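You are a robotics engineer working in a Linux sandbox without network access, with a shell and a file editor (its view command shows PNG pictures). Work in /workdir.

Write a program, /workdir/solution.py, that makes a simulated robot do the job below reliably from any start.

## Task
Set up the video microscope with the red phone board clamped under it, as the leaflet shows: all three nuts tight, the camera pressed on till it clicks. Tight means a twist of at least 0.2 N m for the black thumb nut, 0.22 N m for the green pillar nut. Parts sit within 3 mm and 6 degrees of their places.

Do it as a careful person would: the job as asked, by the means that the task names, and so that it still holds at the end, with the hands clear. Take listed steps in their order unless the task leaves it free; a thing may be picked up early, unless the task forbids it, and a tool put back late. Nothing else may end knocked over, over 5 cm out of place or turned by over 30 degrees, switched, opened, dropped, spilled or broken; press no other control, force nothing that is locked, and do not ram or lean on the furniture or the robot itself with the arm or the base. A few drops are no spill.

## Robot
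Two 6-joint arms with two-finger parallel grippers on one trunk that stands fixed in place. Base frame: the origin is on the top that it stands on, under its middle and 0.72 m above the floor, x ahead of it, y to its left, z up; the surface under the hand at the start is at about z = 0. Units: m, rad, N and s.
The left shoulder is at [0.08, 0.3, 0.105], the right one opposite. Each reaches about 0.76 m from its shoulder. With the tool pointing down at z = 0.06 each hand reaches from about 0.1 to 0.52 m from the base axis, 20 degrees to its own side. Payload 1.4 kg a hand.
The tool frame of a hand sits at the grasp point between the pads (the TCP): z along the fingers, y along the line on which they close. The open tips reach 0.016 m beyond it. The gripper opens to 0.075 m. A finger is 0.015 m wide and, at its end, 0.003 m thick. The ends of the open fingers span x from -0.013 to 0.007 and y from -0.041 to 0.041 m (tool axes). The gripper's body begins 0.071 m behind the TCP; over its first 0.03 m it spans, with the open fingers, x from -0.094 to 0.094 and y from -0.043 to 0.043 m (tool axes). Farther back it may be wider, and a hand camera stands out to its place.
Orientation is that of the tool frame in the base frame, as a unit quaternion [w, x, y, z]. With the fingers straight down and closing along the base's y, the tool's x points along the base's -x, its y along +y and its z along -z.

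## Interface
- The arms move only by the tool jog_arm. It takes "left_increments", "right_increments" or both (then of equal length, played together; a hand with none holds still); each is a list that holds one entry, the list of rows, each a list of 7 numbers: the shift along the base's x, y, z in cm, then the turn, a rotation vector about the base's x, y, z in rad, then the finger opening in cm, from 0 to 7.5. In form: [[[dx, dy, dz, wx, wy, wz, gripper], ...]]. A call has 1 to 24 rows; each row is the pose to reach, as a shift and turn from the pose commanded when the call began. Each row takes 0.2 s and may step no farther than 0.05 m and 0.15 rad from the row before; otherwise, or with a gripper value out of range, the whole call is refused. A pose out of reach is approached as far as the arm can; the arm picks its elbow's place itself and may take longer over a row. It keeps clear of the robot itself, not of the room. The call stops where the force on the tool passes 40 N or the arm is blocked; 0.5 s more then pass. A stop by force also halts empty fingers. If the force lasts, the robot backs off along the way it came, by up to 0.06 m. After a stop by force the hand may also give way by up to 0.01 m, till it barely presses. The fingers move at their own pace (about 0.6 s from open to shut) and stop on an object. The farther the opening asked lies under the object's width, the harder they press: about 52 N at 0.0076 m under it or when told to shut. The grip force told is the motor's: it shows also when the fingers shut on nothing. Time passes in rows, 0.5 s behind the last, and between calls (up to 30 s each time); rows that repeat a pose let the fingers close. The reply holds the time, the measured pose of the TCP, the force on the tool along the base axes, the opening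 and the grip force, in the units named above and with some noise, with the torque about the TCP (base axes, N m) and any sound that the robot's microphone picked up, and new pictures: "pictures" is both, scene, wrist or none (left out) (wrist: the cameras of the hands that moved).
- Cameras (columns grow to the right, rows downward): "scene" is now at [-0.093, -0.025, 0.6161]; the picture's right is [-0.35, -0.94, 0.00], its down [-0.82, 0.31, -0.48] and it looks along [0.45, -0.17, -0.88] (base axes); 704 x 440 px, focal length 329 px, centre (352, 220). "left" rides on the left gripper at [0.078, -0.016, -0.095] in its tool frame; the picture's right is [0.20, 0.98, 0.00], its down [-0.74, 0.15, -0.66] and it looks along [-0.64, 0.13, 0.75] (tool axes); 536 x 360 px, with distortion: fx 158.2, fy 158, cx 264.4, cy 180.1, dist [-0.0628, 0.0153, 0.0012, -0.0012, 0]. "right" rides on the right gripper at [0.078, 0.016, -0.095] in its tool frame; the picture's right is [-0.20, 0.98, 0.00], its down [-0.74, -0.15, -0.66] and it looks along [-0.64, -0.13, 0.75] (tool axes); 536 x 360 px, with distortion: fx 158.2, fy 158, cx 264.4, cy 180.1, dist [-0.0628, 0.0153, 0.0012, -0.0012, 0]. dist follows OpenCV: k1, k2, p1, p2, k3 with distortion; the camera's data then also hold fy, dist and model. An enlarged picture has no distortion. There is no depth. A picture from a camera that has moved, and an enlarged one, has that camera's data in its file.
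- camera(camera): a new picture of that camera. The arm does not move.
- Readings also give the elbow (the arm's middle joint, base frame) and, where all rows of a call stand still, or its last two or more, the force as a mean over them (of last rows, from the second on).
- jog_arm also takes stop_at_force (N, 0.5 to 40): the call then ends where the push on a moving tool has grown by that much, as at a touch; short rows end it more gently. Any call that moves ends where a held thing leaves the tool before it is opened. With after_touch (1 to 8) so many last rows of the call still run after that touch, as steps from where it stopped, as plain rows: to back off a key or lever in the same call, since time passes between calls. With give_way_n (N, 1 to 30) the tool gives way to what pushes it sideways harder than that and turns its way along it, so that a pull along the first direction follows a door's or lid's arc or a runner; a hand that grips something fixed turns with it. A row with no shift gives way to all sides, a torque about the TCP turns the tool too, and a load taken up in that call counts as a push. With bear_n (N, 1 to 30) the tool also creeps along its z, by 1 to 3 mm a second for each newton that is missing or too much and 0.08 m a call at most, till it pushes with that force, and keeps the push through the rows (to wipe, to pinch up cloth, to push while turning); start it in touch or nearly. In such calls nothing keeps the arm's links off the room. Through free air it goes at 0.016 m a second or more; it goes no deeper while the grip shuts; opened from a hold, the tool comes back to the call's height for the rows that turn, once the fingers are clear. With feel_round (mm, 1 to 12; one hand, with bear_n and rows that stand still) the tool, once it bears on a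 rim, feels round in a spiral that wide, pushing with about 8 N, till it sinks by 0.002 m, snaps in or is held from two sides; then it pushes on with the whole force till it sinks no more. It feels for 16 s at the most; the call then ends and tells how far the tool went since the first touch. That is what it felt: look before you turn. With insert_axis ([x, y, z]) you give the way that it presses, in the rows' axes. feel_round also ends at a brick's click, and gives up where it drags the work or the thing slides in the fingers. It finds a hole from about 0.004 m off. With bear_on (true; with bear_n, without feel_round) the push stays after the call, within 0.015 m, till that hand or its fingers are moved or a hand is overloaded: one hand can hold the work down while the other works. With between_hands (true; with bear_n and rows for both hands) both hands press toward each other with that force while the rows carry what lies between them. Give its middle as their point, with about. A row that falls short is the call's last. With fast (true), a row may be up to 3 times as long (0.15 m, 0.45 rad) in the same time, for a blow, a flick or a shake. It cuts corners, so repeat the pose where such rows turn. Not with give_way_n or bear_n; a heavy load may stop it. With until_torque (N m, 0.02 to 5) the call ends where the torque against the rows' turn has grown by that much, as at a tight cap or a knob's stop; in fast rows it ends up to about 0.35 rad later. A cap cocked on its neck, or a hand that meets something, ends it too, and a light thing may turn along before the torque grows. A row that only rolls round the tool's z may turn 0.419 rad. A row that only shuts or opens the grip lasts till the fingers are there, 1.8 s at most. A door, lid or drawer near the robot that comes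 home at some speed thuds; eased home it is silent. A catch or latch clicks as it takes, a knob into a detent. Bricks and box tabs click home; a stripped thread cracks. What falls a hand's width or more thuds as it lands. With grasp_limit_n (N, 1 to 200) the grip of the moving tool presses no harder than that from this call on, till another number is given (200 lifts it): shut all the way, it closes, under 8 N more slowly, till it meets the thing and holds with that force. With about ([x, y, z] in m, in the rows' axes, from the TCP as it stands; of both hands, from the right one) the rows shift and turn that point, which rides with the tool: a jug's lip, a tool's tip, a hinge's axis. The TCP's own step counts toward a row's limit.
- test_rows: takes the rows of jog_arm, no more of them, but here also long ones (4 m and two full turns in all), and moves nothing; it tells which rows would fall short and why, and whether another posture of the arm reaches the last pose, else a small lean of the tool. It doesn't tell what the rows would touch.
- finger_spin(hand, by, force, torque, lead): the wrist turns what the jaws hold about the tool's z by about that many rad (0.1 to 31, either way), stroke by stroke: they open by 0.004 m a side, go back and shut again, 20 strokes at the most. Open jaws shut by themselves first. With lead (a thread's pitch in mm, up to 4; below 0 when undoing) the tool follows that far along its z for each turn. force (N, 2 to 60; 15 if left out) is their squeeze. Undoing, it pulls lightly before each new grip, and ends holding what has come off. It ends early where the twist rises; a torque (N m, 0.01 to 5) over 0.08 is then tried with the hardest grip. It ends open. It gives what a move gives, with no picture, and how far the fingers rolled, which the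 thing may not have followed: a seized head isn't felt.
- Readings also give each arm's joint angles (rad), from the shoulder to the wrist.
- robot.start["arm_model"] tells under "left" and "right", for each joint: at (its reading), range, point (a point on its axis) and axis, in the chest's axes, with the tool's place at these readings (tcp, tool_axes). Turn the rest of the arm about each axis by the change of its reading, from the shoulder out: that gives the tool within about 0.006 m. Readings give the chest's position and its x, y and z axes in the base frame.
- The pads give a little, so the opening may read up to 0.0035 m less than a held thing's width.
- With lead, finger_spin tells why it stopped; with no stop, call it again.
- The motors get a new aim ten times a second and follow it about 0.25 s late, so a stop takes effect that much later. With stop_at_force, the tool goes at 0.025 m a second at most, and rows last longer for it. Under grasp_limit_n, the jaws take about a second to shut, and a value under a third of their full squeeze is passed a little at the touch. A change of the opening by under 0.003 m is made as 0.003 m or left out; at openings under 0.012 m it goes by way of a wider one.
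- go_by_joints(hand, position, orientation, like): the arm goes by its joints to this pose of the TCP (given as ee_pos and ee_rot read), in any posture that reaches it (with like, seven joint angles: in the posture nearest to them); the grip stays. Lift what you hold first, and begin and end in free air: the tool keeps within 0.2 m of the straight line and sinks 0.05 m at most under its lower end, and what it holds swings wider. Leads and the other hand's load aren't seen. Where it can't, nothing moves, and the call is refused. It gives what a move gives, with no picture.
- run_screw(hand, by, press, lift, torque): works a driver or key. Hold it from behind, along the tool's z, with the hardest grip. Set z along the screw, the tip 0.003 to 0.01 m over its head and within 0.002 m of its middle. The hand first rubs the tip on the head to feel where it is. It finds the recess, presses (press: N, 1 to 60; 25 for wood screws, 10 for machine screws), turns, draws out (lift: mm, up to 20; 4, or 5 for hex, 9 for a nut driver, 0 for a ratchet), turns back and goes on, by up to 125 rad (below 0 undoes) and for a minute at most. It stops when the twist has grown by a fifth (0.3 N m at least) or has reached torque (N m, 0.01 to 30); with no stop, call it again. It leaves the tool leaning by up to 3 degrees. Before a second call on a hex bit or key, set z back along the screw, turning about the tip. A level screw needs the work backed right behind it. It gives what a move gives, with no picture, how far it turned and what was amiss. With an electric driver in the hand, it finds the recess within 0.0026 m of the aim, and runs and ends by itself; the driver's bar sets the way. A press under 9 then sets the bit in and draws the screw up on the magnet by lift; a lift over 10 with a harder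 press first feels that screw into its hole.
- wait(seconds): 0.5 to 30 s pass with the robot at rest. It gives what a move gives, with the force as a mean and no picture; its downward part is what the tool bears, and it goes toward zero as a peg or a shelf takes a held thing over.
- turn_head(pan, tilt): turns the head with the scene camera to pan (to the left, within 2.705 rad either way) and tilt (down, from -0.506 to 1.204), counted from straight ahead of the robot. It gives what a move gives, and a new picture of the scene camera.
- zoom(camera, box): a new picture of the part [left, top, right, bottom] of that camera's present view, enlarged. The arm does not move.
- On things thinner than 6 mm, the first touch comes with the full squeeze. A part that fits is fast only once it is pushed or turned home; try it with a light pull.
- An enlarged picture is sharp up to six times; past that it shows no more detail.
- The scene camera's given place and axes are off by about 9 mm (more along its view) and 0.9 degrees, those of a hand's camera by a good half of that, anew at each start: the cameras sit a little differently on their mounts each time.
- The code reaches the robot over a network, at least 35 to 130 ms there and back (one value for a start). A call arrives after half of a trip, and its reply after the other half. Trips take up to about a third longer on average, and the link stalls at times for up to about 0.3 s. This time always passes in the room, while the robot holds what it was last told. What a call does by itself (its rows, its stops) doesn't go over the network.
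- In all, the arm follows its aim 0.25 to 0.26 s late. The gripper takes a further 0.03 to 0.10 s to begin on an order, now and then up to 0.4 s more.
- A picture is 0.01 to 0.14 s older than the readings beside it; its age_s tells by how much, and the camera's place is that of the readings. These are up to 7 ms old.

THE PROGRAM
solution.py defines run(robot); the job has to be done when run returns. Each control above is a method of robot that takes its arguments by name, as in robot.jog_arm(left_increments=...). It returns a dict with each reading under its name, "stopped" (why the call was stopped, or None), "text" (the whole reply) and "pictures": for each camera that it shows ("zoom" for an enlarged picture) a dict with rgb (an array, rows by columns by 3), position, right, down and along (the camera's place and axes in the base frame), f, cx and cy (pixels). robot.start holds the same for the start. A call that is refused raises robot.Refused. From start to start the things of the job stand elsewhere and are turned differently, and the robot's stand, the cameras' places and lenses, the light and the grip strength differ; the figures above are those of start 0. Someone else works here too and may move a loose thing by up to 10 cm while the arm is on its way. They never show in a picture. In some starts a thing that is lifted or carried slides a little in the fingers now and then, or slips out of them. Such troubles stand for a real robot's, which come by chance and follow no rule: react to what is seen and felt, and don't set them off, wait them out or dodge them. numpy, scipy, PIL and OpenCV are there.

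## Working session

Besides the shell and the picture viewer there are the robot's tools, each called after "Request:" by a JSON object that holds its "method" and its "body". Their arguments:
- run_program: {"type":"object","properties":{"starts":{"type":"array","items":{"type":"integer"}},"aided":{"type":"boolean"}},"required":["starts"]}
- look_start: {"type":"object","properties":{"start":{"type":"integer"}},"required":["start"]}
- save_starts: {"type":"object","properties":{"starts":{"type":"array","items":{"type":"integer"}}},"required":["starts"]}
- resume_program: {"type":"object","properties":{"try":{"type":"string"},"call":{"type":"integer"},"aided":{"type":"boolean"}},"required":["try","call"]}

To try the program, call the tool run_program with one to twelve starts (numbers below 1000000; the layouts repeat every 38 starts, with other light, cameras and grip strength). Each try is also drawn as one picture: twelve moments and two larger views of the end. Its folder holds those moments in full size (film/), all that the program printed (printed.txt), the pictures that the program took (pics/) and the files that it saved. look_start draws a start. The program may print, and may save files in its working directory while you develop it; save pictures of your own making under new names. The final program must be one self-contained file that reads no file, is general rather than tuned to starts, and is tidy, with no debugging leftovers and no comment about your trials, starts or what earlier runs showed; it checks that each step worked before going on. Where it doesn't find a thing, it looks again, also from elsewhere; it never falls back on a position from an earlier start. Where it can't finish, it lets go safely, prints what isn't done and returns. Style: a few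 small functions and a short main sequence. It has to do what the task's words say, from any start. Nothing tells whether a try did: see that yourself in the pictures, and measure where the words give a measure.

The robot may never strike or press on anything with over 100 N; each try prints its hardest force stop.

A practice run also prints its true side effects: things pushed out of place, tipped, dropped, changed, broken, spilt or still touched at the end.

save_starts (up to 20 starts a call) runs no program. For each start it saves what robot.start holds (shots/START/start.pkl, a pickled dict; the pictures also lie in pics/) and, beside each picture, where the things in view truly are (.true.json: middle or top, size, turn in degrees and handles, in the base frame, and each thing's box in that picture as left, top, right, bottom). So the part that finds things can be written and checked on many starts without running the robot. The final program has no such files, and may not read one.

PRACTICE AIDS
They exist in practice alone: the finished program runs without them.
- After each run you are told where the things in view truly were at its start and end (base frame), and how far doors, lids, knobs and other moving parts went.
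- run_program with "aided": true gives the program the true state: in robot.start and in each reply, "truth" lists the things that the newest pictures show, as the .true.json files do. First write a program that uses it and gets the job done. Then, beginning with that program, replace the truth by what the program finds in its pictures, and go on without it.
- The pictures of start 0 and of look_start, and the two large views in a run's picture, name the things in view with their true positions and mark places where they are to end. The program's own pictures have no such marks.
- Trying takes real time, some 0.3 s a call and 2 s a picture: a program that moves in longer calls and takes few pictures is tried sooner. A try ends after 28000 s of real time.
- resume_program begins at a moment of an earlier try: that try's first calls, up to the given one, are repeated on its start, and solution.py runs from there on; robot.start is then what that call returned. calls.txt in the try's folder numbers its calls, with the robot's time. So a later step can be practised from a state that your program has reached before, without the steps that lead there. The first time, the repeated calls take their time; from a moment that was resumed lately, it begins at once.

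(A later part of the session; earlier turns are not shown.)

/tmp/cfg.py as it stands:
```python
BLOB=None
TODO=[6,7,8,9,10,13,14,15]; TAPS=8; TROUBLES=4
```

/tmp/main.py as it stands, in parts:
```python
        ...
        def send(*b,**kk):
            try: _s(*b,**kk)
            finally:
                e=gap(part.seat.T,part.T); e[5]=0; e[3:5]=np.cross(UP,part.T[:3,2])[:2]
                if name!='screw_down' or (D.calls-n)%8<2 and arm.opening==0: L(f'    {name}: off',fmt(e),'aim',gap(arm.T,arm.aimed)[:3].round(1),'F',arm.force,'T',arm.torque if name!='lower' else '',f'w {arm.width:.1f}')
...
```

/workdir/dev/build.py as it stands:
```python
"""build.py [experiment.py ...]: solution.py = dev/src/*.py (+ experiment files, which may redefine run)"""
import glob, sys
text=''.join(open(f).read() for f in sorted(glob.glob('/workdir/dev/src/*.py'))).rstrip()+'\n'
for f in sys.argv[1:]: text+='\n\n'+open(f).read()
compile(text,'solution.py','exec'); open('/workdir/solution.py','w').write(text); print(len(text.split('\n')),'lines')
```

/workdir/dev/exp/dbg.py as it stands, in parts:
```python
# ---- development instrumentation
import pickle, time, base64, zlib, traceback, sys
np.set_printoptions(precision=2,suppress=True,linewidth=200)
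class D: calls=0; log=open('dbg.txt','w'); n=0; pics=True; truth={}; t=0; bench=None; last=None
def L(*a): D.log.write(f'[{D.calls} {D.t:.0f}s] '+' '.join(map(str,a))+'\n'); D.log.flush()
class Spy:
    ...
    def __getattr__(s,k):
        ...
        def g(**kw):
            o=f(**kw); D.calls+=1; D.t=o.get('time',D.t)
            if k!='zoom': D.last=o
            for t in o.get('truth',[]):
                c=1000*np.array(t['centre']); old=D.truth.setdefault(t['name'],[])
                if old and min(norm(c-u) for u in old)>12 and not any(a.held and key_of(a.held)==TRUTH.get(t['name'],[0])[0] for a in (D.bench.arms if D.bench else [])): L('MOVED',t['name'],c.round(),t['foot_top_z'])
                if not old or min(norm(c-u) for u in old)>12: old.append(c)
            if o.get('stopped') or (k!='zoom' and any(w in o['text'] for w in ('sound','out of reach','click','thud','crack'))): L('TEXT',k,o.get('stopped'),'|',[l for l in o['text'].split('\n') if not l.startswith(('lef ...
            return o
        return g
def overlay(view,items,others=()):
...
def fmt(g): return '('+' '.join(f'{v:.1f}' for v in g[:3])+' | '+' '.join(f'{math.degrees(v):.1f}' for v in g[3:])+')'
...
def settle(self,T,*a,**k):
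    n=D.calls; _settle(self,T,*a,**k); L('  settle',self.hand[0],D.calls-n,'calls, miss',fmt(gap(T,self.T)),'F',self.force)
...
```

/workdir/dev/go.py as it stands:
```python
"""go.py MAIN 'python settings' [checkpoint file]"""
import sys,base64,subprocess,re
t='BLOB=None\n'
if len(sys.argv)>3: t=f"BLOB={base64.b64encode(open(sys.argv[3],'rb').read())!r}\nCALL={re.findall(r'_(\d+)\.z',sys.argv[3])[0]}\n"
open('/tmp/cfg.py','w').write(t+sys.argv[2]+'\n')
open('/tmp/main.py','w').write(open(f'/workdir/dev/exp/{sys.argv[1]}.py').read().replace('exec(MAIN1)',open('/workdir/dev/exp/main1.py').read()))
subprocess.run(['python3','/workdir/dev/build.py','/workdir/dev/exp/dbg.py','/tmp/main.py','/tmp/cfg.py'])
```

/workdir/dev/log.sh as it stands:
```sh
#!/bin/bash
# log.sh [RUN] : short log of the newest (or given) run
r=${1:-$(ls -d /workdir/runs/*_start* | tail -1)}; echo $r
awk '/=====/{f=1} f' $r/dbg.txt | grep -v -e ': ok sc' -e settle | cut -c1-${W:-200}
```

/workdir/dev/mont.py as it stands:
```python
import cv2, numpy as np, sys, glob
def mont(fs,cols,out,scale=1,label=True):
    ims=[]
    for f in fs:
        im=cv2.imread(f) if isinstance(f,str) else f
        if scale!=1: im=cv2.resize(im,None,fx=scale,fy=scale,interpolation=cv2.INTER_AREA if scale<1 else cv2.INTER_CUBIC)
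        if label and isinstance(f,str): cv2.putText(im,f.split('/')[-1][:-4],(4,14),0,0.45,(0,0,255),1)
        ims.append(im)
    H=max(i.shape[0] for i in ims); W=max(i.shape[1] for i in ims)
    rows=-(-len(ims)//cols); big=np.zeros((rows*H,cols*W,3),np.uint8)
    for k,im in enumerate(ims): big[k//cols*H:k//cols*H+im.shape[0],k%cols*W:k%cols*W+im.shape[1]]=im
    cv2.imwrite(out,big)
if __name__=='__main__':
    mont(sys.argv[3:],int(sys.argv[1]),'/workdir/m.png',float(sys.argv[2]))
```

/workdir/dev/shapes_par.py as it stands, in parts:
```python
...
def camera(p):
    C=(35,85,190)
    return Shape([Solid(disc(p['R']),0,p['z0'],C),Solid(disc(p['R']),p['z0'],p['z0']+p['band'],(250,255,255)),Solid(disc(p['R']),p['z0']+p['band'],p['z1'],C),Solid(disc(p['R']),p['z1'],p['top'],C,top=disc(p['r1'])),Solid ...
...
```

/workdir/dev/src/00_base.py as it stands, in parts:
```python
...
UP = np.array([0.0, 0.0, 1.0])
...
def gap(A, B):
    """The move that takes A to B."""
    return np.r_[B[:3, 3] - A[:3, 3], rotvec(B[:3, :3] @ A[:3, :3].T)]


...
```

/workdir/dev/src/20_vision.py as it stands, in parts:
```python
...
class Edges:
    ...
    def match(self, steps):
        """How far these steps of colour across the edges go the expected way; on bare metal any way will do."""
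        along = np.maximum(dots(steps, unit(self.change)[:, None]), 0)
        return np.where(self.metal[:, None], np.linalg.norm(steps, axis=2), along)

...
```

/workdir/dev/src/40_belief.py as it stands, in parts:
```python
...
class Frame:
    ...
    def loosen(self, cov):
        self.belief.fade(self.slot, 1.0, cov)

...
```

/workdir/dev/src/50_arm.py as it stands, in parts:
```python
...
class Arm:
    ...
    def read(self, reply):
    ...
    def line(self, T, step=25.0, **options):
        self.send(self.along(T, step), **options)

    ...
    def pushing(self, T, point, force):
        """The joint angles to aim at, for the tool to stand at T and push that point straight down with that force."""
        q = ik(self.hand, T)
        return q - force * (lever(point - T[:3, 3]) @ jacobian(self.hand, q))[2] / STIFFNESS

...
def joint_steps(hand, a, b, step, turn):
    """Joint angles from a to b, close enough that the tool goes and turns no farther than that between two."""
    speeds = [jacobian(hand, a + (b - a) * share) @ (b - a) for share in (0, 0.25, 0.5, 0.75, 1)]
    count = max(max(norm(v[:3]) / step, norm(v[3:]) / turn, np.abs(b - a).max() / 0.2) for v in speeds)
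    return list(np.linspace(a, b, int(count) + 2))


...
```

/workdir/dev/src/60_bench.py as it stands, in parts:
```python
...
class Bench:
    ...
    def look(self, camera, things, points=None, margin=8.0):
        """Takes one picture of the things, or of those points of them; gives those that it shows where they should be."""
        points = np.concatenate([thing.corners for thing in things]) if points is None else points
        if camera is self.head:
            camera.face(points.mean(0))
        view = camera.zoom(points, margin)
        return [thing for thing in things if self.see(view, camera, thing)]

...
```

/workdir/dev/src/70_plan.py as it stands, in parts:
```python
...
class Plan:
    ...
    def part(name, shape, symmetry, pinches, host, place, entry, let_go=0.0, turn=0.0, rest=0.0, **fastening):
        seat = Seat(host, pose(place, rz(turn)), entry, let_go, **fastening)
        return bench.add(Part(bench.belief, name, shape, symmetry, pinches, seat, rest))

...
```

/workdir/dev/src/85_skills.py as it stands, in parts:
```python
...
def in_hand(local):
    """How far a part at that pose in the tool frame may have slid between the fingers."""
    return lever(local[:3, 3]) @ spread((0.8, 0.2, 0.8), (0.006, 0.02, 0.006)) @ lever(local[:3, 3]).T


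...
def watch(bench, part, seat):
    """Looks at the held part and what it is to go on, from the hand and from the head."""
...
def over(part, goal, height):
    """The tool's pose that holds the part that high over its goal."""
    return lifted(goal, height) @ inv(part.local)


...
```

View /workdir/runs/033_start0/film.png

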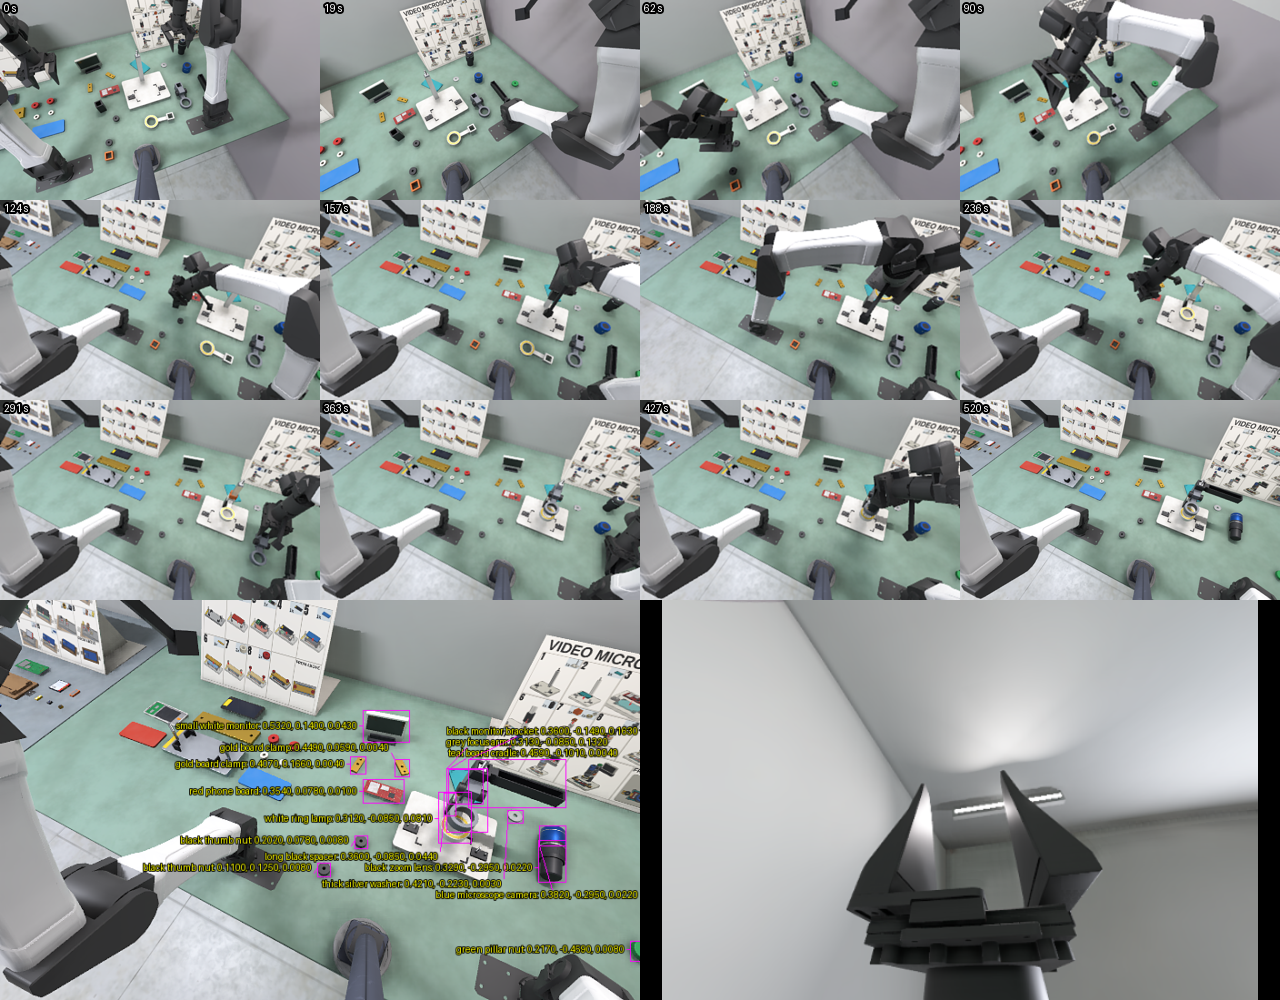

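```bash
cd /workdir && r=runs/033_start0; python3 dev/mont.py 3 1 $r/s0161.jpg $r/s0166.jpg $r/s0167.jpg; cat $r/printed.txt | head -20; grep -n -e 'TEXT' runs/033_start3/dbg.txt $r/dbg.txt | cut -c1-600
```

```text
  File "solution.py", line 822, in send
    raise Stopped(reply['stopped'] or 'a pose was out of reach')
<run_path>.Stopped: a pose was out of reach
runs/033_start3/dbg.txt:56:[26 55s] TEXT jog_arm None | []
runs/033_start0/dbg.txt:331:[306 495s] TEXT jog_arm stopped in row 1 (right hand): the force on the tool passed its limit at 40 N (the readings are from after the stop); the commanded pose is now the measured one | ['stops so far: 1, the hardest at 40 N']
runs/033_start0/dbg.txt:343:[318 520s] TEXT jog_arm None | ['stops so far: 1, the hardest at 40 N']
```

View /workdir/m.png

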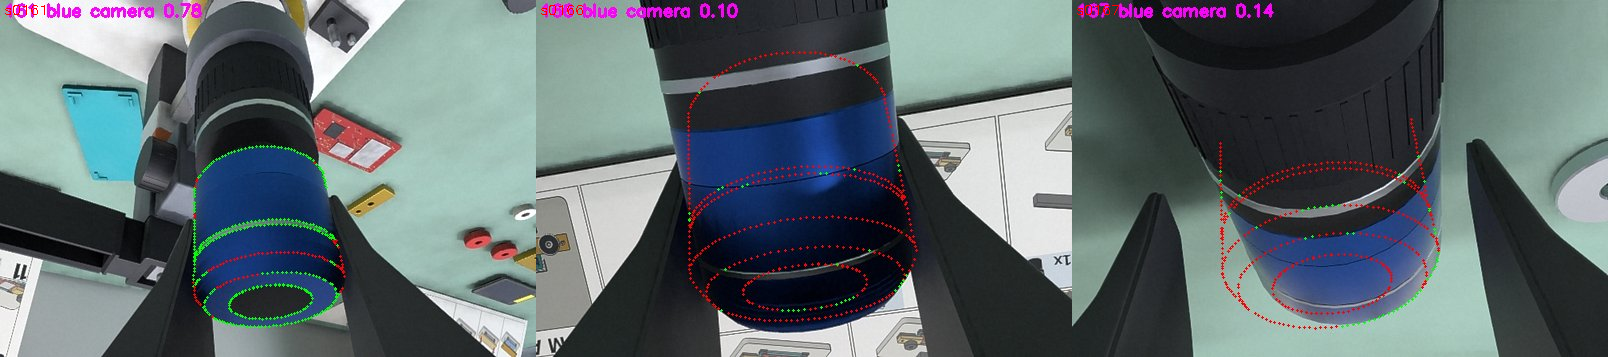

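```bash
cd /workdir && python3 - <<'EOF'
import re
s=open('dev/exp/dbg.py').read()
old=s[s.index("            if o.get('stopped') or (k!='zoom'"):s.index("            return o\n")]
new='''            if k!='zoom':
                odd=[l for l in o['text'].split('\\n') if l.strip() and not re.match(r'(left|right)_(ee_pos|ee_rot|ft_force|torque|width|grasp_force|joint angles|elbow|mean force)|chest|head|time|stops so far|truth',l)]
                if odd: L('TEXT',k,odd)
'''
s=s.replace(old,new).replace('import pickle,','import re, pickle,')
open('dev/exp/dbg.py','w').write(s)
EOF
cat > dev/exp/e34.py <<'EOF'
exec(MAIN1)
def off(part):
    e=gap(part.seat.T,part.T); e[5]=0; e[3:5]=np.cross(UP,part.T[:3,2])[:2]; return fmt(e)
_lower=lower
def lower(bench,part,seat,turn,end):
    if not seat.click: return _lower(bench,part,seat,turn,end)
    arm=part.parent; goal=seat.T@turn
    arm.settle(over(part,goal,seat.entry+4),(1.2,1.2,2.5)); L('start',off(part),'dq',(1000*(arm.aim-arm.reading)).round(1))
    for h in np.arange(seat.entry+3,-4,-1.5):
        arm.line(over(part,goal,h),2.5); L(f'h {h:.1f}',off(part),'dq',(1000*(arm.aim-arm.reading)).round(1),'F',arm.force)
    watch(bench,part,seat); L('seen',off(part))
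def press_on(arm,part,goal):
    for force in range(4,28,2):
        T = over(part, goal, gap(goal, part.T)[2])
        arm.send(joint_steps(arm.hand, arm.aim + arm.offset, arm.pushing(T, part.middle, force), 8.0, 0.05)[1:])
        L('press',force,off(part),arm.force,arm.width,arm.squeeze)
        if force%4==2:
            part.loosen(in_hand(part.local)*3); D.bench.look(arm.camera,[part.seat.host,part]); L('   seen',off(part),'in hand',part.local[:3,3],[t['foot_top_z'] for t in D.bench.robot.camera(camera=arm.hand).get('truth',[]) if 'blue' in t['name'] or 'lens' in t['name']])
        if 'heard' in arm.report: break
EOF
python3 dev/go.py e34 'TODO=range(14,16); TAPS=8; TROUBLES=1' runs/033_start0/ck_14_268.z
```

```text
1865 lines
```

Request:
{"method": "resume_program", "body": {"try": "033_start0", "call": 268, "aided": true}}

```text
start 0: the program ran to its end; ended at 636 s after 135 calls; force stops 0; side effects: none; picture: runs/034_start0/film.png
truly, at the start (base frame, m): teal board cradle middle [0.459, -0.101, 0.004], turned -153.0 degrees; red phone board middle [0.354, 0.078, 0.01], turned -87.0 degrees; gold board clamp middle [0.449, 0.059, 0.004], turned -140.0 degrees; gold board clamp middle [0.407, 0.166, 0.004], turned -5.0 degrees; long black spacer middle [0.272, 0.127, 0.028], turned 99.0 degrees; short orange spacer middle [0.06, 0.132, 0.01], turned -96.0 degrees; white ring lamp middle [0.134, -0.095, 0.011], turned 176.0 degrees; grey focus arm middle [0.205, -0.234, 0.02], turned -90.0 degrees; black zoom lens middle [0.475, -0.346, 0.043], turned -148.0 degrees; black monitor bracket middle [0.207, -0.359, 0.012], turned -4.0 degrees; thick silver washer middle [0.421, -0.223, 0.003], turned 121.0 degrees;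 small white monitor middle [0.532, 0.14, 0.043], turned -81.0 degrees; black thumb nut middle [0.202, 0.078, 0.008], turned -40.0 degrees; black thumb nut middle [0.11, 0.125, 0.008], turned 57.0 degrees; blue microscope camera middle [0.35, -0.321, 0.02], turned -67.0 degrees; red thumb nut middle [0.39, 0.345, 0.008], turned -90.0 degrees
truly, at the end (base frame, m): teal board cradle middle [0.459, -0.101, 0.004], turned -153.0 degrees; red phone board middle [0.354, 0.078, 0.01], turned -87.0 degrees; gold board clamp middle [0.449, 0.059, 0.004], turned -140.0 degrees; gold board clamp middle [0.407, 0.166, 0.004], turned -5.0 degrees; white ring lamp middle [0.312, -0.085, 0.081], turned -90.0 degrees; grey focus arm middle [0.313, -0.085, 0.132], turned -90.0 degrees; black zoom lens middle [0.277, -0.085, 0.137], turned -68.0 degrees; black monitor bracket middle [0.36, -0.149, 0.163], turned -90.0 degrees; thick silver washer middle [0.421, -0.223, 0.003], turned 121.0 degrees; small white monitor middle [0.487, 0.259, 0.039], turned -1.0 degrees; black thumb nut middle [0.202, 0.078, 0.008], turned -40.0 degrees; blue microscope camera middle [0.276, -0.085, 0.19], turned 1.0 degrees; green pillar nut middle [0.217, -0.459, 0.008], turned 144.0 degrees; red thumb nut middle [0.39, 0.345, 0.008], turned -90.0 degrees; white collar middle [0.33, 0.345, 0.005], turned -90.0 degrees; red thumb nut middle [0.39, 0.41, 0.008], turned -90.0 degrees
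TROUBLES: raise RuntimeError('too many troubles')
                            ^^^^^^^^^^^^^^^^^^^^^^^^^^^^^^^^^^^^^^^
RuntimeError: too many troubles
```

```bash
cd /workdir; W=400 dev/log.sh | grep -v -e CHECKP -e 'grip (' -e MOVED | cut -d' ' -f1,3- | cut -c1-230 | head -100
```

```text
/workdir/runs/034_start0
[268 ===== blue camera right pinch 0 tilt 20 drop 0 sweep 0 cost 0.9  cpu 1
[269 TEXT jog_arm ["right joints allow a turn about the tool's z of: [2.094, -2.094]"]
[271 TEXT jog_arm ["right joints allow a turn about the tool's z of: [2.094, -2.094]"]
[273 TEXT jog_arm ["right joints allow a turn about the tool's z of: [2.094, -2.094]"]
[274 TEXT jog_arm ["right joints allow a turn about the tool's z of: [2.094, -2.094]"]
[275 TEXT jog_arm ["right joints allow a turn about the tool's z of: [2.094, -2.094]"]
[276 in hand (-1.4 -0.1 0.2 | 0.2 -0.5 -0.1)
[277 TEXT jog_arm ["right joints allow a turn about the tool's z of: [2.094, -2.269]"]
[281 TEXT jog_arm ["right joints allow a turn about the tool's z of: [2.094, -2.269]"]
[282 TEXT jog_arm ["right joints allow a turn about the tool's z of: [2.094, -2.269]"]
[286 TEXT jog_arm ["right joints allow a turn about the tool's z of: [2.094, -2.269]"]
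[287 TEXT jog_arm ["right joints allow a turn about the tool's z of: [2.094, -2.269]"]
[288 TEXT jog_arm ["right joints allow a turn about the tool's z of: [2.094, -2.269]"]
[288 start (-0.3 -0.4 12.2 | -0.3 -1.5 0.0) dq [ 0.2 -4.4 -3.4 -0.6 -0.  -0.1]
[289 TEXT jog_arm ["right joints allow a turn about the tool's z of: [2.094, -2.269]"]
[289 h 13.5 (-1.3 -0.5 10.8 | -0.5 -1.3 0.0) dq [-2.  -4.9 -4.  -3.5  0.1 -0.2] F [0.9 1.1 1.1]
[290 TEXT jog_arm ["right joints allow a turn about the tool's z of: [2.094, -2.269]"]
[290 h 12.0 (-1.0 -0.7 10.5 | -0.5 -1.2 0.0) dq [ 0.6 -7.5  3.7 -9.4  1.8 -0.1] F [0.  1.2 0.6]
[291 TEXT jog_arm ["right joints allow a turn about the tool's z of: [2.094, -2.269]"]
[291 h 10.5 (-0.5 -0.6 9.2 | -0.3 -1.3 0.0) dq [ 1.7 -6.9  3.5 -7.4  2.3 -0.2] F [ 0.4  0.8 -0.7]
[292 TEXT jog_arm ["right joints allow a turn about the tool's z of: [2.094, -2.269]"]
[292 h 9.0 (-0.2 -0.3 7.6 | -0.3 -1.5 0.0) dq [ 0.1 -4.4 -0.2 -2.4  0.1 -0.2] F [ 1.2  0.7 -0.4]
[293 TEXT jog_arm ["right joints allow a turn about the tool's z of: [2.094, -2.269]"]
[293 h 7.5 (-0.4 -0.1 5.9 | -0.4 -1.5 0.0) dq [-1.  -6.   0.8 -3.7 -0.4 -0. ] F [ 0.6  0.4 -0.5]
[294 TEXT jog_arm ["right joints allow a turn about the tool's z of: [2.094, -2.269]"]
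[294 h 6.0 (-0.4 -0.3 4.9 | -0.3 -1.5 0.0) dq [-0.  -6.2  3.2 -5.7  0.1 -0.2] F [ 0.2  0.7 -0.5]
[295 TEXT jog_arm ["right joints allow a turn about the tool's z of: [2.094, -2.269]"]
[295 h 4.5 (-0.3 -0.3 2.5 | -0.4 -1.3 0.0) dq [ 1.  -8.4  2.1 -5.3  1.6 -0. ] F [ 0.   1.  -0.9]
[296 TEXT jog_arm ["right joints allow a turn about the tool's z of: [2.094, -2.269]"]
[296 h 3.0 (-0.3 -0.2 1.5 | -0.4 -1.4 0.0) dq [-0.2 -6.8  2.1 -4.6  0.2 -0.2] F [ 1.2  0.6 -1.3]
[297 TEXT jog_arm ["right joints allow a turn about the tool's z of: [2.094, -2.269]"]
[297 h 1.5 (-0.5 0.0 1.3 | -0.3 -1.6 0.0) dq [-1.3 -6.   6.4 -7.5 -0.3 -0.1] F [0.7 0.7 0.6]
[298 TEXT jog_arm ["right joints allow a turn about the tool's z of: [2.094, -2.269]"]
[298 h 0.0 (-0.2 -0.1 1.0 | -0.1 -1.7 0.0) dq [-0.  -2.5  7.  -6.7  0.2 -0.2] F [1.3 1.  2.5]
[299 TEXT jog_arm ["right joints allow a turn about the tool's z of: [2.094, -2.269]"]
[299 h -1.5 (-0.2 -0.1 0.9 | 0.1 -1.9 0.0) dq [-0.2 -0.5 10.2 -8.7  0.2 -0.2] F [-1.   0.7  2. ]
[300 TEXT jog_arm ["right joints allow a turn about the tool's z of: [2.094, -2.269]"]
[300 h -3.0 (-0.5 0.1 1.0 | 0.3 -2.1 0.0) dq [-1.4  4.3 10.8 -8.1 -0.2 -0.1] F [0.3 0.6 3.7]
[303 seen (-0.3 0.1 1.1 | 0.3 -2.0 0.0)
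[304 TEXT jog_arm ["right joints allow a turn about the tool's z of: [2.094, -2.269]"]
[304 press 4 (-0.3 -0.6 0.4 | 0.1 -1.6 0.0) [-1.9 -1.3  1.2] 42.9 52.3
[305 TEXT jog_arm ["right joints allow a turn about the tool's z of: [2.094, -2.269]"]
[305 press 6 (-0.9 -0.2 -0.1 | -0.1 -1.7 0.0) [-1.1 -1.2  4.5] 42.9 51.9
[307 TEXT camera ['taken']
[307    seen (0.2 0.3 0.4 | -0.1 -1.8 0.0) in hand [ 6.25 -0.07 24.43] [[0.093, 0.18], [0.17, 0.211]]
[308 TEXT jog_arm ["right joints allow a turn about the tool's z of: [2.094, -2.269]"]
[308 press 8 (-0.8 0.3 -0.3 | -0.1 -1.5 0.0) [0.7 0.7 7.4] 42.9 51.4
[309 TEXT jog_arm ["right joints allow a turn about the tool's z of: [2.094, -2.269]"]
[309 press 10 (-0.9 0.0 -0.4 | -0.1 -1.7 0.0) [-0.1 -0.3  9.4] 42.9 52.2
[311 TEXT camera ['taken']
[311    seen (0.2 0.3 0.3 | -0.0 -1.9 0.0) in hand [ 6.23 -0.13 24.48] [[0.093, 0.18], [0.169, 0.211]]
[312 TEXT jog_arm ["right joints allow a turn about the tool's z of: [2.094, -2.269]"]
[312 press 12 (-1.6 0.2 -0.8 | -0.1 -1.6 0.0) [ 0.3  0.4 11.2] 42.9 51.4
[313 TEXT jog_arm ["right joints allow a turn about the tool's z of: [2.094, -2.269]"]
[313 press 14 (-0.4 -0.8 -1.1 | -0.1 -1.5 0.0) [-0.2  0.1 13.3] 42.9 52.0
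[315 TEXT camera ['taken']
[315    seen (0.6 0.5 -0.2 | 0.3 -1.9 0.0) in hand [ 5.99 -0.11 24.63] [[0.092, 0.18], [0.169, 0.211]]
[316 TEXT jog_arm ["right joints allow a turn about the tool's z of: [2.094, -2.269]"]
[316 press 16 (-1.3 -0.6 -1.6 | -0.2 -1.4 0.0) [-1.  -0.6 13.7] 42.9 51.8
[317 TEXT jog_arm ["right joints allow a turn about the tool's z of: [2.094, -2.269]"]
[317 press 18 (-0.2 -0.5 -1.7 | -0.0 -1.6 0.0) [-0.5  0.  18.3] 42.9 52.3
[319 TEXT camera ['taken']
[319    seen (0.7 0.7 -0.6 | 0.3 -1.8 0.0) in hand [ 6.06 -0.05 24.59] [[0.092, 0.179], [0.169, 0.211]]
[320 TEXT jog_arm ["right joints allow a turn about the tool's z of: [2.094, -2.269]"]
[320 press 20 (-1.4 -1.4 -2.5 | -0.2 -1.3 0.0) [ 0.6  1.4 19.2] 42.9 51.6
[321 TEXT jog_arm ["right joints allow a turn about the tool's z of: [2.094, -2.269]", 'heard: snap']
[321 press 22 (-1.5 -1.5 -5.9 | -0.3 -1.0 0.0) [-0.7  0.5 21.5] 42.9 52.2
[322 see#39 r zoom lens: NO sc 0.42 n 190 moved (-1.4 1.0 0.4 | 0.4 0.9 0.1) sd (0.6 0.6 0.3 | 0.2 0.2 0.4) px/mm 2.6
[323 TEXT camera ['taken']
[323    seen (-1.7 -1.6 -5.8 | -0.5 -0.8 0.0) in hand [ 6.22  0.02 24.46] [[0.092, 0.179], [0.168, 0.21]]
[324 TEXT jog_arm ["right joints allow a turn about the tool's z of: [2.094, -2.269]"]
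[325 TEXT jog_arm ["right joints allow a turn about the tool's z of: [2.094, -2.269]"]
[326 TEXT jog_arm ["right joints allow a turn about the tool's z of: [2.094, -2.269]"]
[329 TEXT camera ['taken']
[329 RESULT blue camera True (0.5 0.1 0.0 | -0.1 1.0 0.3) TRUE [169. 210.]
[329 ===== monitor left pinch 0 tilt 60 drop 0 sweep 0 cost 1.2  cpu 0
[330 TEXT jog_arm ["right joints allow a turn about the tool's z of: [2.793, -2.967]"]
[331 TEXT jog_arm ["left joints allow a turn about the tool's z of: [0.873, -3.316]"]
[332 TEXT jog_arm ["left joints allow a turn about the tool's z of: [0.873, -3.316]"]
[334 TEXT jog_arm ["left joints allow a turn about the tool's z of: [0.873, -3.316]"]
[336 TEXT jog_arm ["left joints allow a turn about the tool's z of: [0.873, -3.316]"]
[337 TEXT jog_arm ["left joints allow a turn about the tool's z of: [0.873, -3.316]"]
[338 TEXT jog_arm ["left joints allow a turn about the tool's z of: [0.873, -3.316]"]
[339 TEXT jog_arm ["left joints allow a turn about the tool's z of: [0.873, -3.316]"]
[340 TEXT jog_arm ["left joints allow a turn about the tool's z of: [0.873, -3.316]"]
[341 in hand (-4.4 -0.6 2.1 | 0.1 -1.9 -0.4)
[342 TEXT jog_arm ["left joints allow a turn about the tool's z of: [1.571, -2.443]"]
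[343 see#47 l stand: NO sc 0.00 n 0 moved (0.0 0.0 0.0 | 0.0 0.0 0.0) sd (3.8 2.9 2.4 | 0.5 0.5 0.5) px/mm 9.2
[344 see#48 l stand: NO sc 0.00 n 0 moved (0.0 0.0 0.0 | 0.0 0.0 0.0) sd (3.8 2.9 2.4 | 0.5 0.5 0.5) px/mm 11.6
[346 see#51 s stand: NO sc 0.90 n 10 moved (0.1 1.3 0.0 | -0.4 0.0 0.3) sd (0.5 0.6 0.4 | 0.2 0.2 0.2) px/mm 2.8
[347 TEXT jog_arm ["left joints allow a turn about the tool's z of: [1.571, -2.443]"]
[348 TEXT jog_arm ["left joints allow a turn about the tool's z of: [1.571, -2.443]"]
[349 TEXT jog_arm ["left joints allow a turn about the tool's z of: [1.571, -2.443]"]
[350 see#54 l stand: NO sc 0.00 n 0 moved (0.0 0.0 0.0 | 0.0 0.0 0.0) sd (2.7 2.0 1.7 | 0.4 0.4 0.4) px/mm 9.2
[351 see#55 l stand: NO sc 0.00 n 0 moved (0.0 0.0 0.0 | 0.0 0.0 0.0) sd (2.7 2.0 1.7 | 0.4 0.4 0.4) px/mm 11.5
[352 see#58 s stand: NO sc 0.97 n 10 moved (-0.0 0.3 -0.0 | -0.5 0.0 0.3) sd (0.3 0.3 0.3 | 0.2 0.2 0.2) px/mm 2.8
[353 TEXT jog_arm ["left joints allow a turn about the tool's z of: [1.571, -2.443]"]
[354 TEXT jog_arm ["left joints allow a turn about the tool's z of: [1.571, -2.443]"]
[355 TEXT jog_arm ["left joints allow a turn about the tool's z of: [1.571, -2.443]"]
```

```bash
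cd /workdir && sed -i 's/|stops so far|truth/|stops so far|truth|taken|(left|right) joints allow/' dev/exp/dbg.py
W=400 dev/log.sh | grep -v -e CHECKP -e 'grip (' -e MOVED -e 'joints allow.*\]"\]$' -e taken | cut -d' ' -f1,3- | cut -c1-230 | sed -n '/===== monitor/,$p' | head -70
```

```text
[329 ===== monitor left pinch 0 tilt 60 drop 0 sweep 0 cost 1.2  cpu 0
[341 in hand (-4.4 -0.6 2.1 | 0.1 -1.9 -0.4)
[343 see#47 l stand: NO sc 0.00 n 0 moved (0.0 0.0 0.0 | 0.0 0.0 0.0) sd (3.8 2.9 2.4 | 0.5 0.5 0.5) px/mm 9.2
[344 see#48 l stand: NO sc 0.00 n 0 moved (0.0 0.0 0.0 | 0.0 0.0 0.0) sd (3.8 2.9 2.4 | 0.5 0.5 0.5) px/mm 11.6
[346 see#51 s stand: NO sc 0.90 n 10 moved (0.1 1.3 0.0 | -0.4 0.0 0.3) sd (0.5 0.6 0.4 | 0.2 0.2 0.2) px/mm 2.8
[350 see#54 l stand: NO sc 0.00 n 0 moved (0.0 0.0 0.0 | 0.0 0.0 0.0) sd (2.7 2.0 1.7 | 0.4 0.4 0.4) px/mm 9.2
[351 see#55 l stand: NO sc 0.00 n 0 moved (0.0 0.0 0.0 | 0.0 0.0 0.0) sd (2.7 2.0 1.7 | 0.4 0.4 0.4) px/mm 11.5
[352 see#58 s stand: NO sc 0.97 n 10 moved (-0.0 0.3 -0.0 | -0.5 0.0 0.3) sd (0.3 0.3 0.3 | 0.2 0.2 0.2) px/mm 2.8
[356     lower: off (3.9 -7.4 39.9 | -0.5 -4.1 0.0) aim [ -0.9   3.3 -26.5] F [1.3 0.2 4.9] T  w 13.0
[357 see#61 l stand: NO sc 0.00 n 0 moved (0.0 0.0 0.0 | 0.0 0.0 0.0) sd (2.1 1.5 1.3 | 0.3 0.4 0.3) px/mm 9.2
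[361     lower: off (3.9 -7.5 39.9 | -0.4 -3.9 0.0) aim [ -1.3   3.6 -24.5] F [ 1.8 -1.9  5.1] T  w 13.0
[362 see#62 l stand: NO sc 0.00 n 0 moved (0.0 0.0 0.0 | 0.0 0.0 0.0) sd (2.3 1.6 1.4 | 0.3 0.4 0.3) px/mm 9.2
[366     lower: off (3.5 -7.7 39.2 | -0.5 -3.9 0.0) aim [ -0.8   3.2 -23.8] F [-1.1  0.2  2.8] T  w 13.0
[367 see#63 l stand: NO sc 0.00 n 0 moved (0.0 0.0 0.0 | 0.0 0.0 0.0) sd (2.3 1.7 1.4 | 0.3 0.4 0.3) px/mm 9.2
[371     lower: off (3.7 -6.5 39.5 | -0.3 -3.8 0.0) aim [ -0.8   2.9 -24.1] F [ 2.1 -2.5  4.5] T  w 13.0
[372 see#64 l stand: NO sc 0.00 n 0 moved (0.0 0.0 0.0 | 0.0 0.0 0.0) sd (2.4 1.7 1.5 | 0.3 0.4 0.4) px/mm 9.2
[376     lower: off (2.6 -7.5 38.8 | -0.3 -3.8 0.0) aim [ -0.5   3.4 -23.4] F [ 0.6 -0.3  4.5] T  w 13.0
[377 see#65 l stand: NO sc 0.00 n 0 moved (0.0 0.0 0.0 | 0.0 0.0 0.0) sd (2.5 1.8 1.6 | 0.3 0.4 0.4) px/mm 9.2
[381     lower: off (2.5 -7.1 38.7 | -0.2 -3.7 0.0) aim [  0.6   2.9 -23.3] F [ 0.8 -0.9  4. ] T  w 13.0
[382 see#66 l stand: NO sc 0.00 n 0 moved (0.0 0.0 0.0 | 0.0 0.0 0.0) sd (2.6 1.9 1.6 | 0.3 0.4 0.4) px/mm 9.2
[386     lower: off (2.1 -6.1 38.5 | -0.3 -3.7 0.0) aim [  0.2   2.8 -23.1] F [-0.6  0.8  3.3] T  w 13.0
[387 see#67 l stand: NO sc 0.00 n 0 moved (0.0 0.0 0.0 | 0.0 0.0 0.0) sd (2.6 1.9 1.7 | 0.3 0.4 0.4) px/mm 9.2
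[391     lower: off (2.0 -7.5 38.9 | -0.4 -3.8 0.0) aim [  0.3   2.8 -23.5] F [ 2.  -0.3  4.2] T  w 13.0
[392 see#68 l stand: NO sc 0.00 n 0 moved (0.0 0.0 0.0 | 0.0 0.0 0.0) sd (2.7 2.0 1.7 | 0.4 0.4 0.4) px/mm 9.2
[392 TROUBLE <run_path>.Trouble: the monitor does not go down in ['install', 'deliver', 'lower', 'g', 'lower']
[401 ===== monitor left pinch 1 tilt 60 drop 0 sweep 0 cost 0.9  cpu 0
[403 see#70 l monitor: NO sc 0.00 n 0 moved (-0.1 3.9 -0.3 | 0.1 0.0 4.6) sd (3.4 3.6 3.5 | 0.4 0.6 2.6) px/mm 2.6
[403 TROUBLE <run_path>.Trouble: the monitor is not where it was in ['install', 'fetch', 'fetch']
[403 ===== Traceback (most recent call last):
 File "solution.py", line 1653, in install
   fetch(bench, part, plan)
   ~~~~~^^^^^^^^^^^^^^^^^^^
 File "solution.py", line 1815, in fetch
   def fetch(bench,part,plan): _fetch(bench,part,plan); L('in hand',fmt(gap(inv(plan.grasp),part.local)))
                               ~~~~~~^^^^^^^^^^^^^^^^^
 File "solution.py", line 1509, in fetch
   raise Trouble(f'the {part.name} is not where it was')
<run_path>.Trouble: monitor is not where it was

During of the above exception, another exception occurred:

Traceback recent call last):
 File "solution.py", line 1836, in run
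   save(str(k),(bench,stand,parts)); install(bench,part)
                                     ~~~~~~~^^^^^^^^^^^^
 File "solution.py", line 1662, in install
   recover(bench, part, plan)
   ~~~~~~~^^^^^^^^^^^^^^^^^^^
 File "solution.py", line 1822, in recover
   if D.troubles>TROUBLES: raise RuntimeError('too many troubles')
                           ^^^^^^^^^^^^^^^^^^^^^^^^^^^^^^^^^^^^^^^
RuntimeError: many troubles
```

View /workdir/runs/034_start0/film.png

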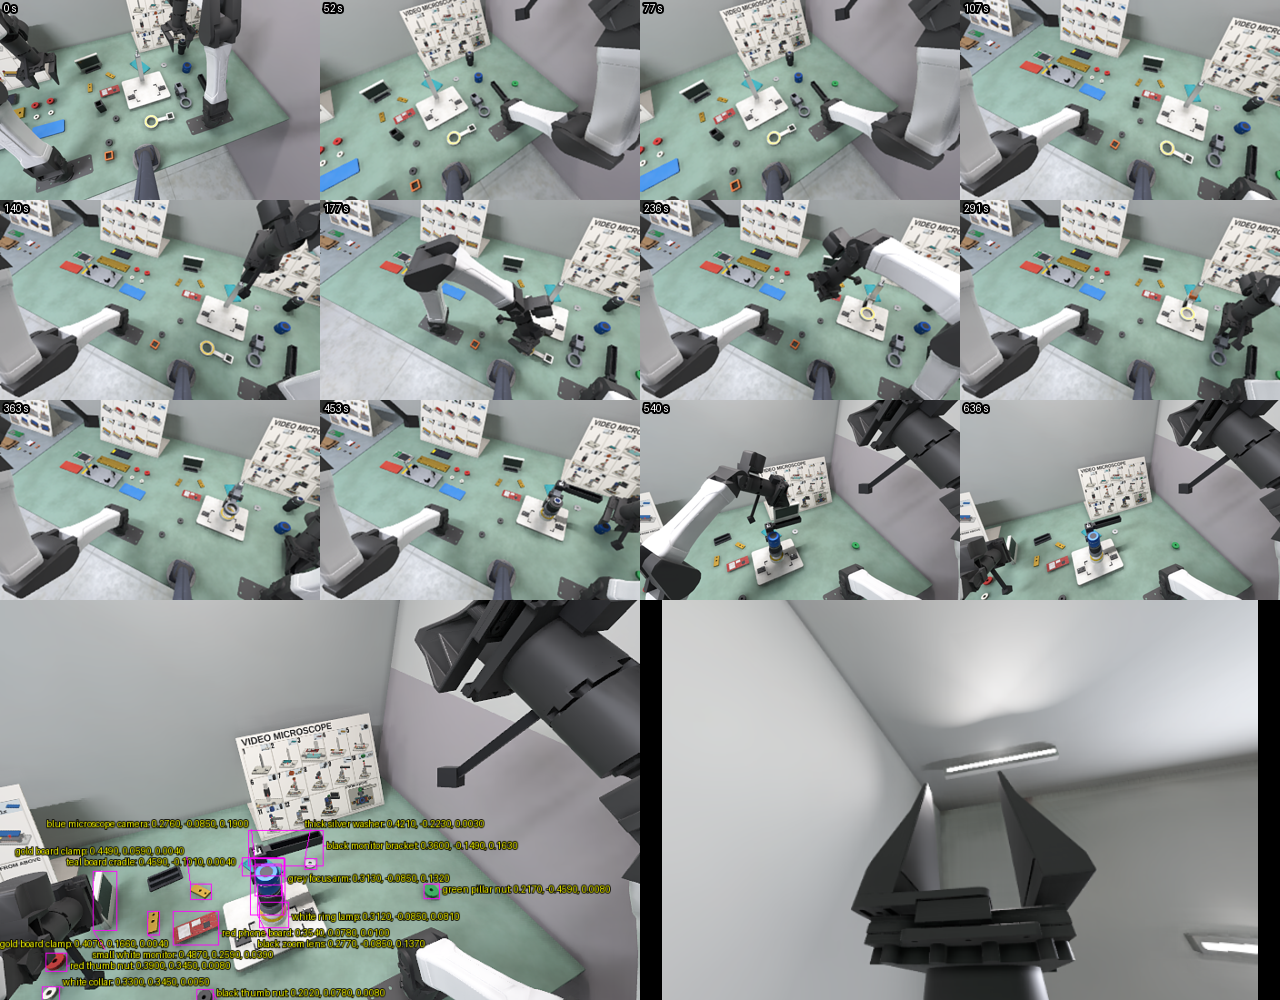

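```bash
cd /workdir && r=runs/034_start0; grep -e 'see#' -e settle $r/dbg.txt | sed -n '/see#44/,/see#62/p' | cut -d' ' -f3- | cut -c1-130; ls $r/film; python3 dev/mont.py 3 1 $r/s0046.jpg $r/s0056.jpg $r/s0057.jpg $r/s0059.jpg $r/s0060.jpg $r/s0061.jpg
```

```text
see#44 l monitor: ok sc 0.73 n 190 moved (0.7 4.5 -4.3 | 0.8 0.7 -0.3) sd (3.0 2.9 2.8 | 0.4 0.7 1.2) px/mm 2.3
  settle l 1 calls, miss (-0.6 -0.4 0.9 | 0.1 -0.1 -0.2) F [-0.9 -0.4 -0.7]
see#45 l monitor: ok sc 0.74 n 185 moved (0.6 0.4 -1.3 | 0.3 0.0 0.1) sd (1.3 1.6 0.7 | 0.3 0.3 1.2) px/mm 2.2
  settle l 3 calls, miss (0.2 0.6 -1.2 | -0.0 0.1 0.0) F [ 0.2  0.  -0.5]
see#46 l monitor: ok sc 0.46 n 202 moved (-0.2 -3.8 1.6 | -2.0 0.3 0.2) sd (0.5 1.6 0.8 | 1.2 0.4 0.4) px/mm 2.1
see#47 l stand: NO sc 0.00 n 0 moved (0.0 0.0 0.0 | 0.0 0.0 0.0) sd (3.8 2.9 2.4 | 0.5 0.5 0.5) px/mm 9.2
see#48 l stand: NO sc 0.00 n 0 moved (0.0 0.0 0.0 | 0.0 0.0 0.0) sd (3.8 2.9 2.4 | 0.5 0.5 0.5) px/mm 11.6
see#49 l monitor bracket: ok sc 0.75 n 127 moved (-2.0 -0.7 -3.8 | 0.5 0.4 -0.1) sd (2.7 2.2 2.7 | 0.5 0.6 0.5) px/mm 2.5
see#50 l monitor: ok sc 0.46 n 172 moved (-0.4 2.9 -1.5 | 3.7 0.6 0.2) sd (0.5 1.6 0.9 | 1.3 0.4 0.4) px/mm 1.9
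see#51 s stand: NO sc 0.90 n 10 moved (0.1 1.3 0.0 | -0.4 0.0 0.3) sd (0.5 0.6 0.4 | 0.2 0.2 0.2) px/mm 2.8
see#52 s monitor bracket: ok sc 0.67 n 484 moved (1.4 0.8 0.3 | 1.2 -0.5 -0.1) sd (0.5 0.5 0.5 | 0.2 0.3 0.2) px/mm 2.7
see#53 s monitor: ok sc 0.49 n 310 moved (-0.5 -1.8 1.0 | -1.5 1.0 0.1) sd (0.4 1.4 0.7 | 0.6 0.4 0.3) px/mm 2.8
  settle l 3 calls, miss (2.4 -2.8 15.2 | -2.4 -1.9 -0.2) F [-0.3  1.   1.2]
see#54 l stand: NO sc 0.00 n 0 moved (0.0 0.0 0.0 | 0.0 0.0 0.0) sd (2.7 2.0 1.7 | 0.4 0.4 0.4) px/mm 9.2
see#55 l stand: NO sc 0.00 n 0 moved (0.0 0.0 0.0 | 0.0 0.0 0.0) sd (2.7 2.0 1.7 | 0.4 0.4 0.4) px/mm 11.5
see#56 l monitor bracket: ok sc 0.83 n 155 moved (-0.2 2.2 -1.1 | 0.6 -0.0 0.2) sd (1.9 1.6 1.9 | 0.4 0.5 0.4) px/mm 2.7
see#57 l monitor: ok sc 0.48 n 172 moved (0.4 3.4 -0.6 | 3.7 -0.3 0.4) sd (0.5 1.6 0.9 | 1.2 0.4 0.4) px/mm 1.9
see#58 s stand: NO sc 0.97 n 10 moved (-0.0 0.3 -0.0 | -0.5 0.0 0.3) sd (0.3 0.3 0.3 | 0.2 0.2 0.2) px/mm 2.8
see#59 s monitor bracket: ok sc 0.68 n 486 moved (0.8 0.1 -0.1 | 0.8 -0.3 -0.1) sd (0.3 0.2 0.4 | 0.2 0.2 0.2) px/mm 2.7
see#60 s monitor: ok sc 0.46 n 304 moved (-0.2 1.6 -0.5 | -0.2 -0.1 -0.0) sd (0.4 1.2 0.7 | 0.6 0.3 0.3) px/mm 2.8
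  settle l 3 calls, miss (1.8 -3.2 16.6 | -2.7 -1.9 -0.4) F [-0.1  0.7  1.5]
see#61 l stand: NO sc 0.00 n 0 moved (0.0 0.0 0.0 | 0.0 0.0 0.0) sd (2.1 1.5 1.3 | 0.3 0.4 0.3) px/mm 9.2
  settle l 3 calls, miss (2.5 -4.6 13.8 | -2.5 -1.8 -0.7) F [-0.7  1.1  1.1]
see#62 l stand: NO sc 0.00 n 0 moved (0.0 0.0 0.0 | 0.0 0.0 0.0) sd (2.3 1.6 1.4 | 0.3 0.4 0.3) px/mm 9.2
00_0s.png
01_52s.png
02_77s.png
03_107s.png
04_140s.png
05_177s.png
06_236s.png
07_291s.png
08_363s.png
09_453s.png
10_540s.png
11_636s.png
```

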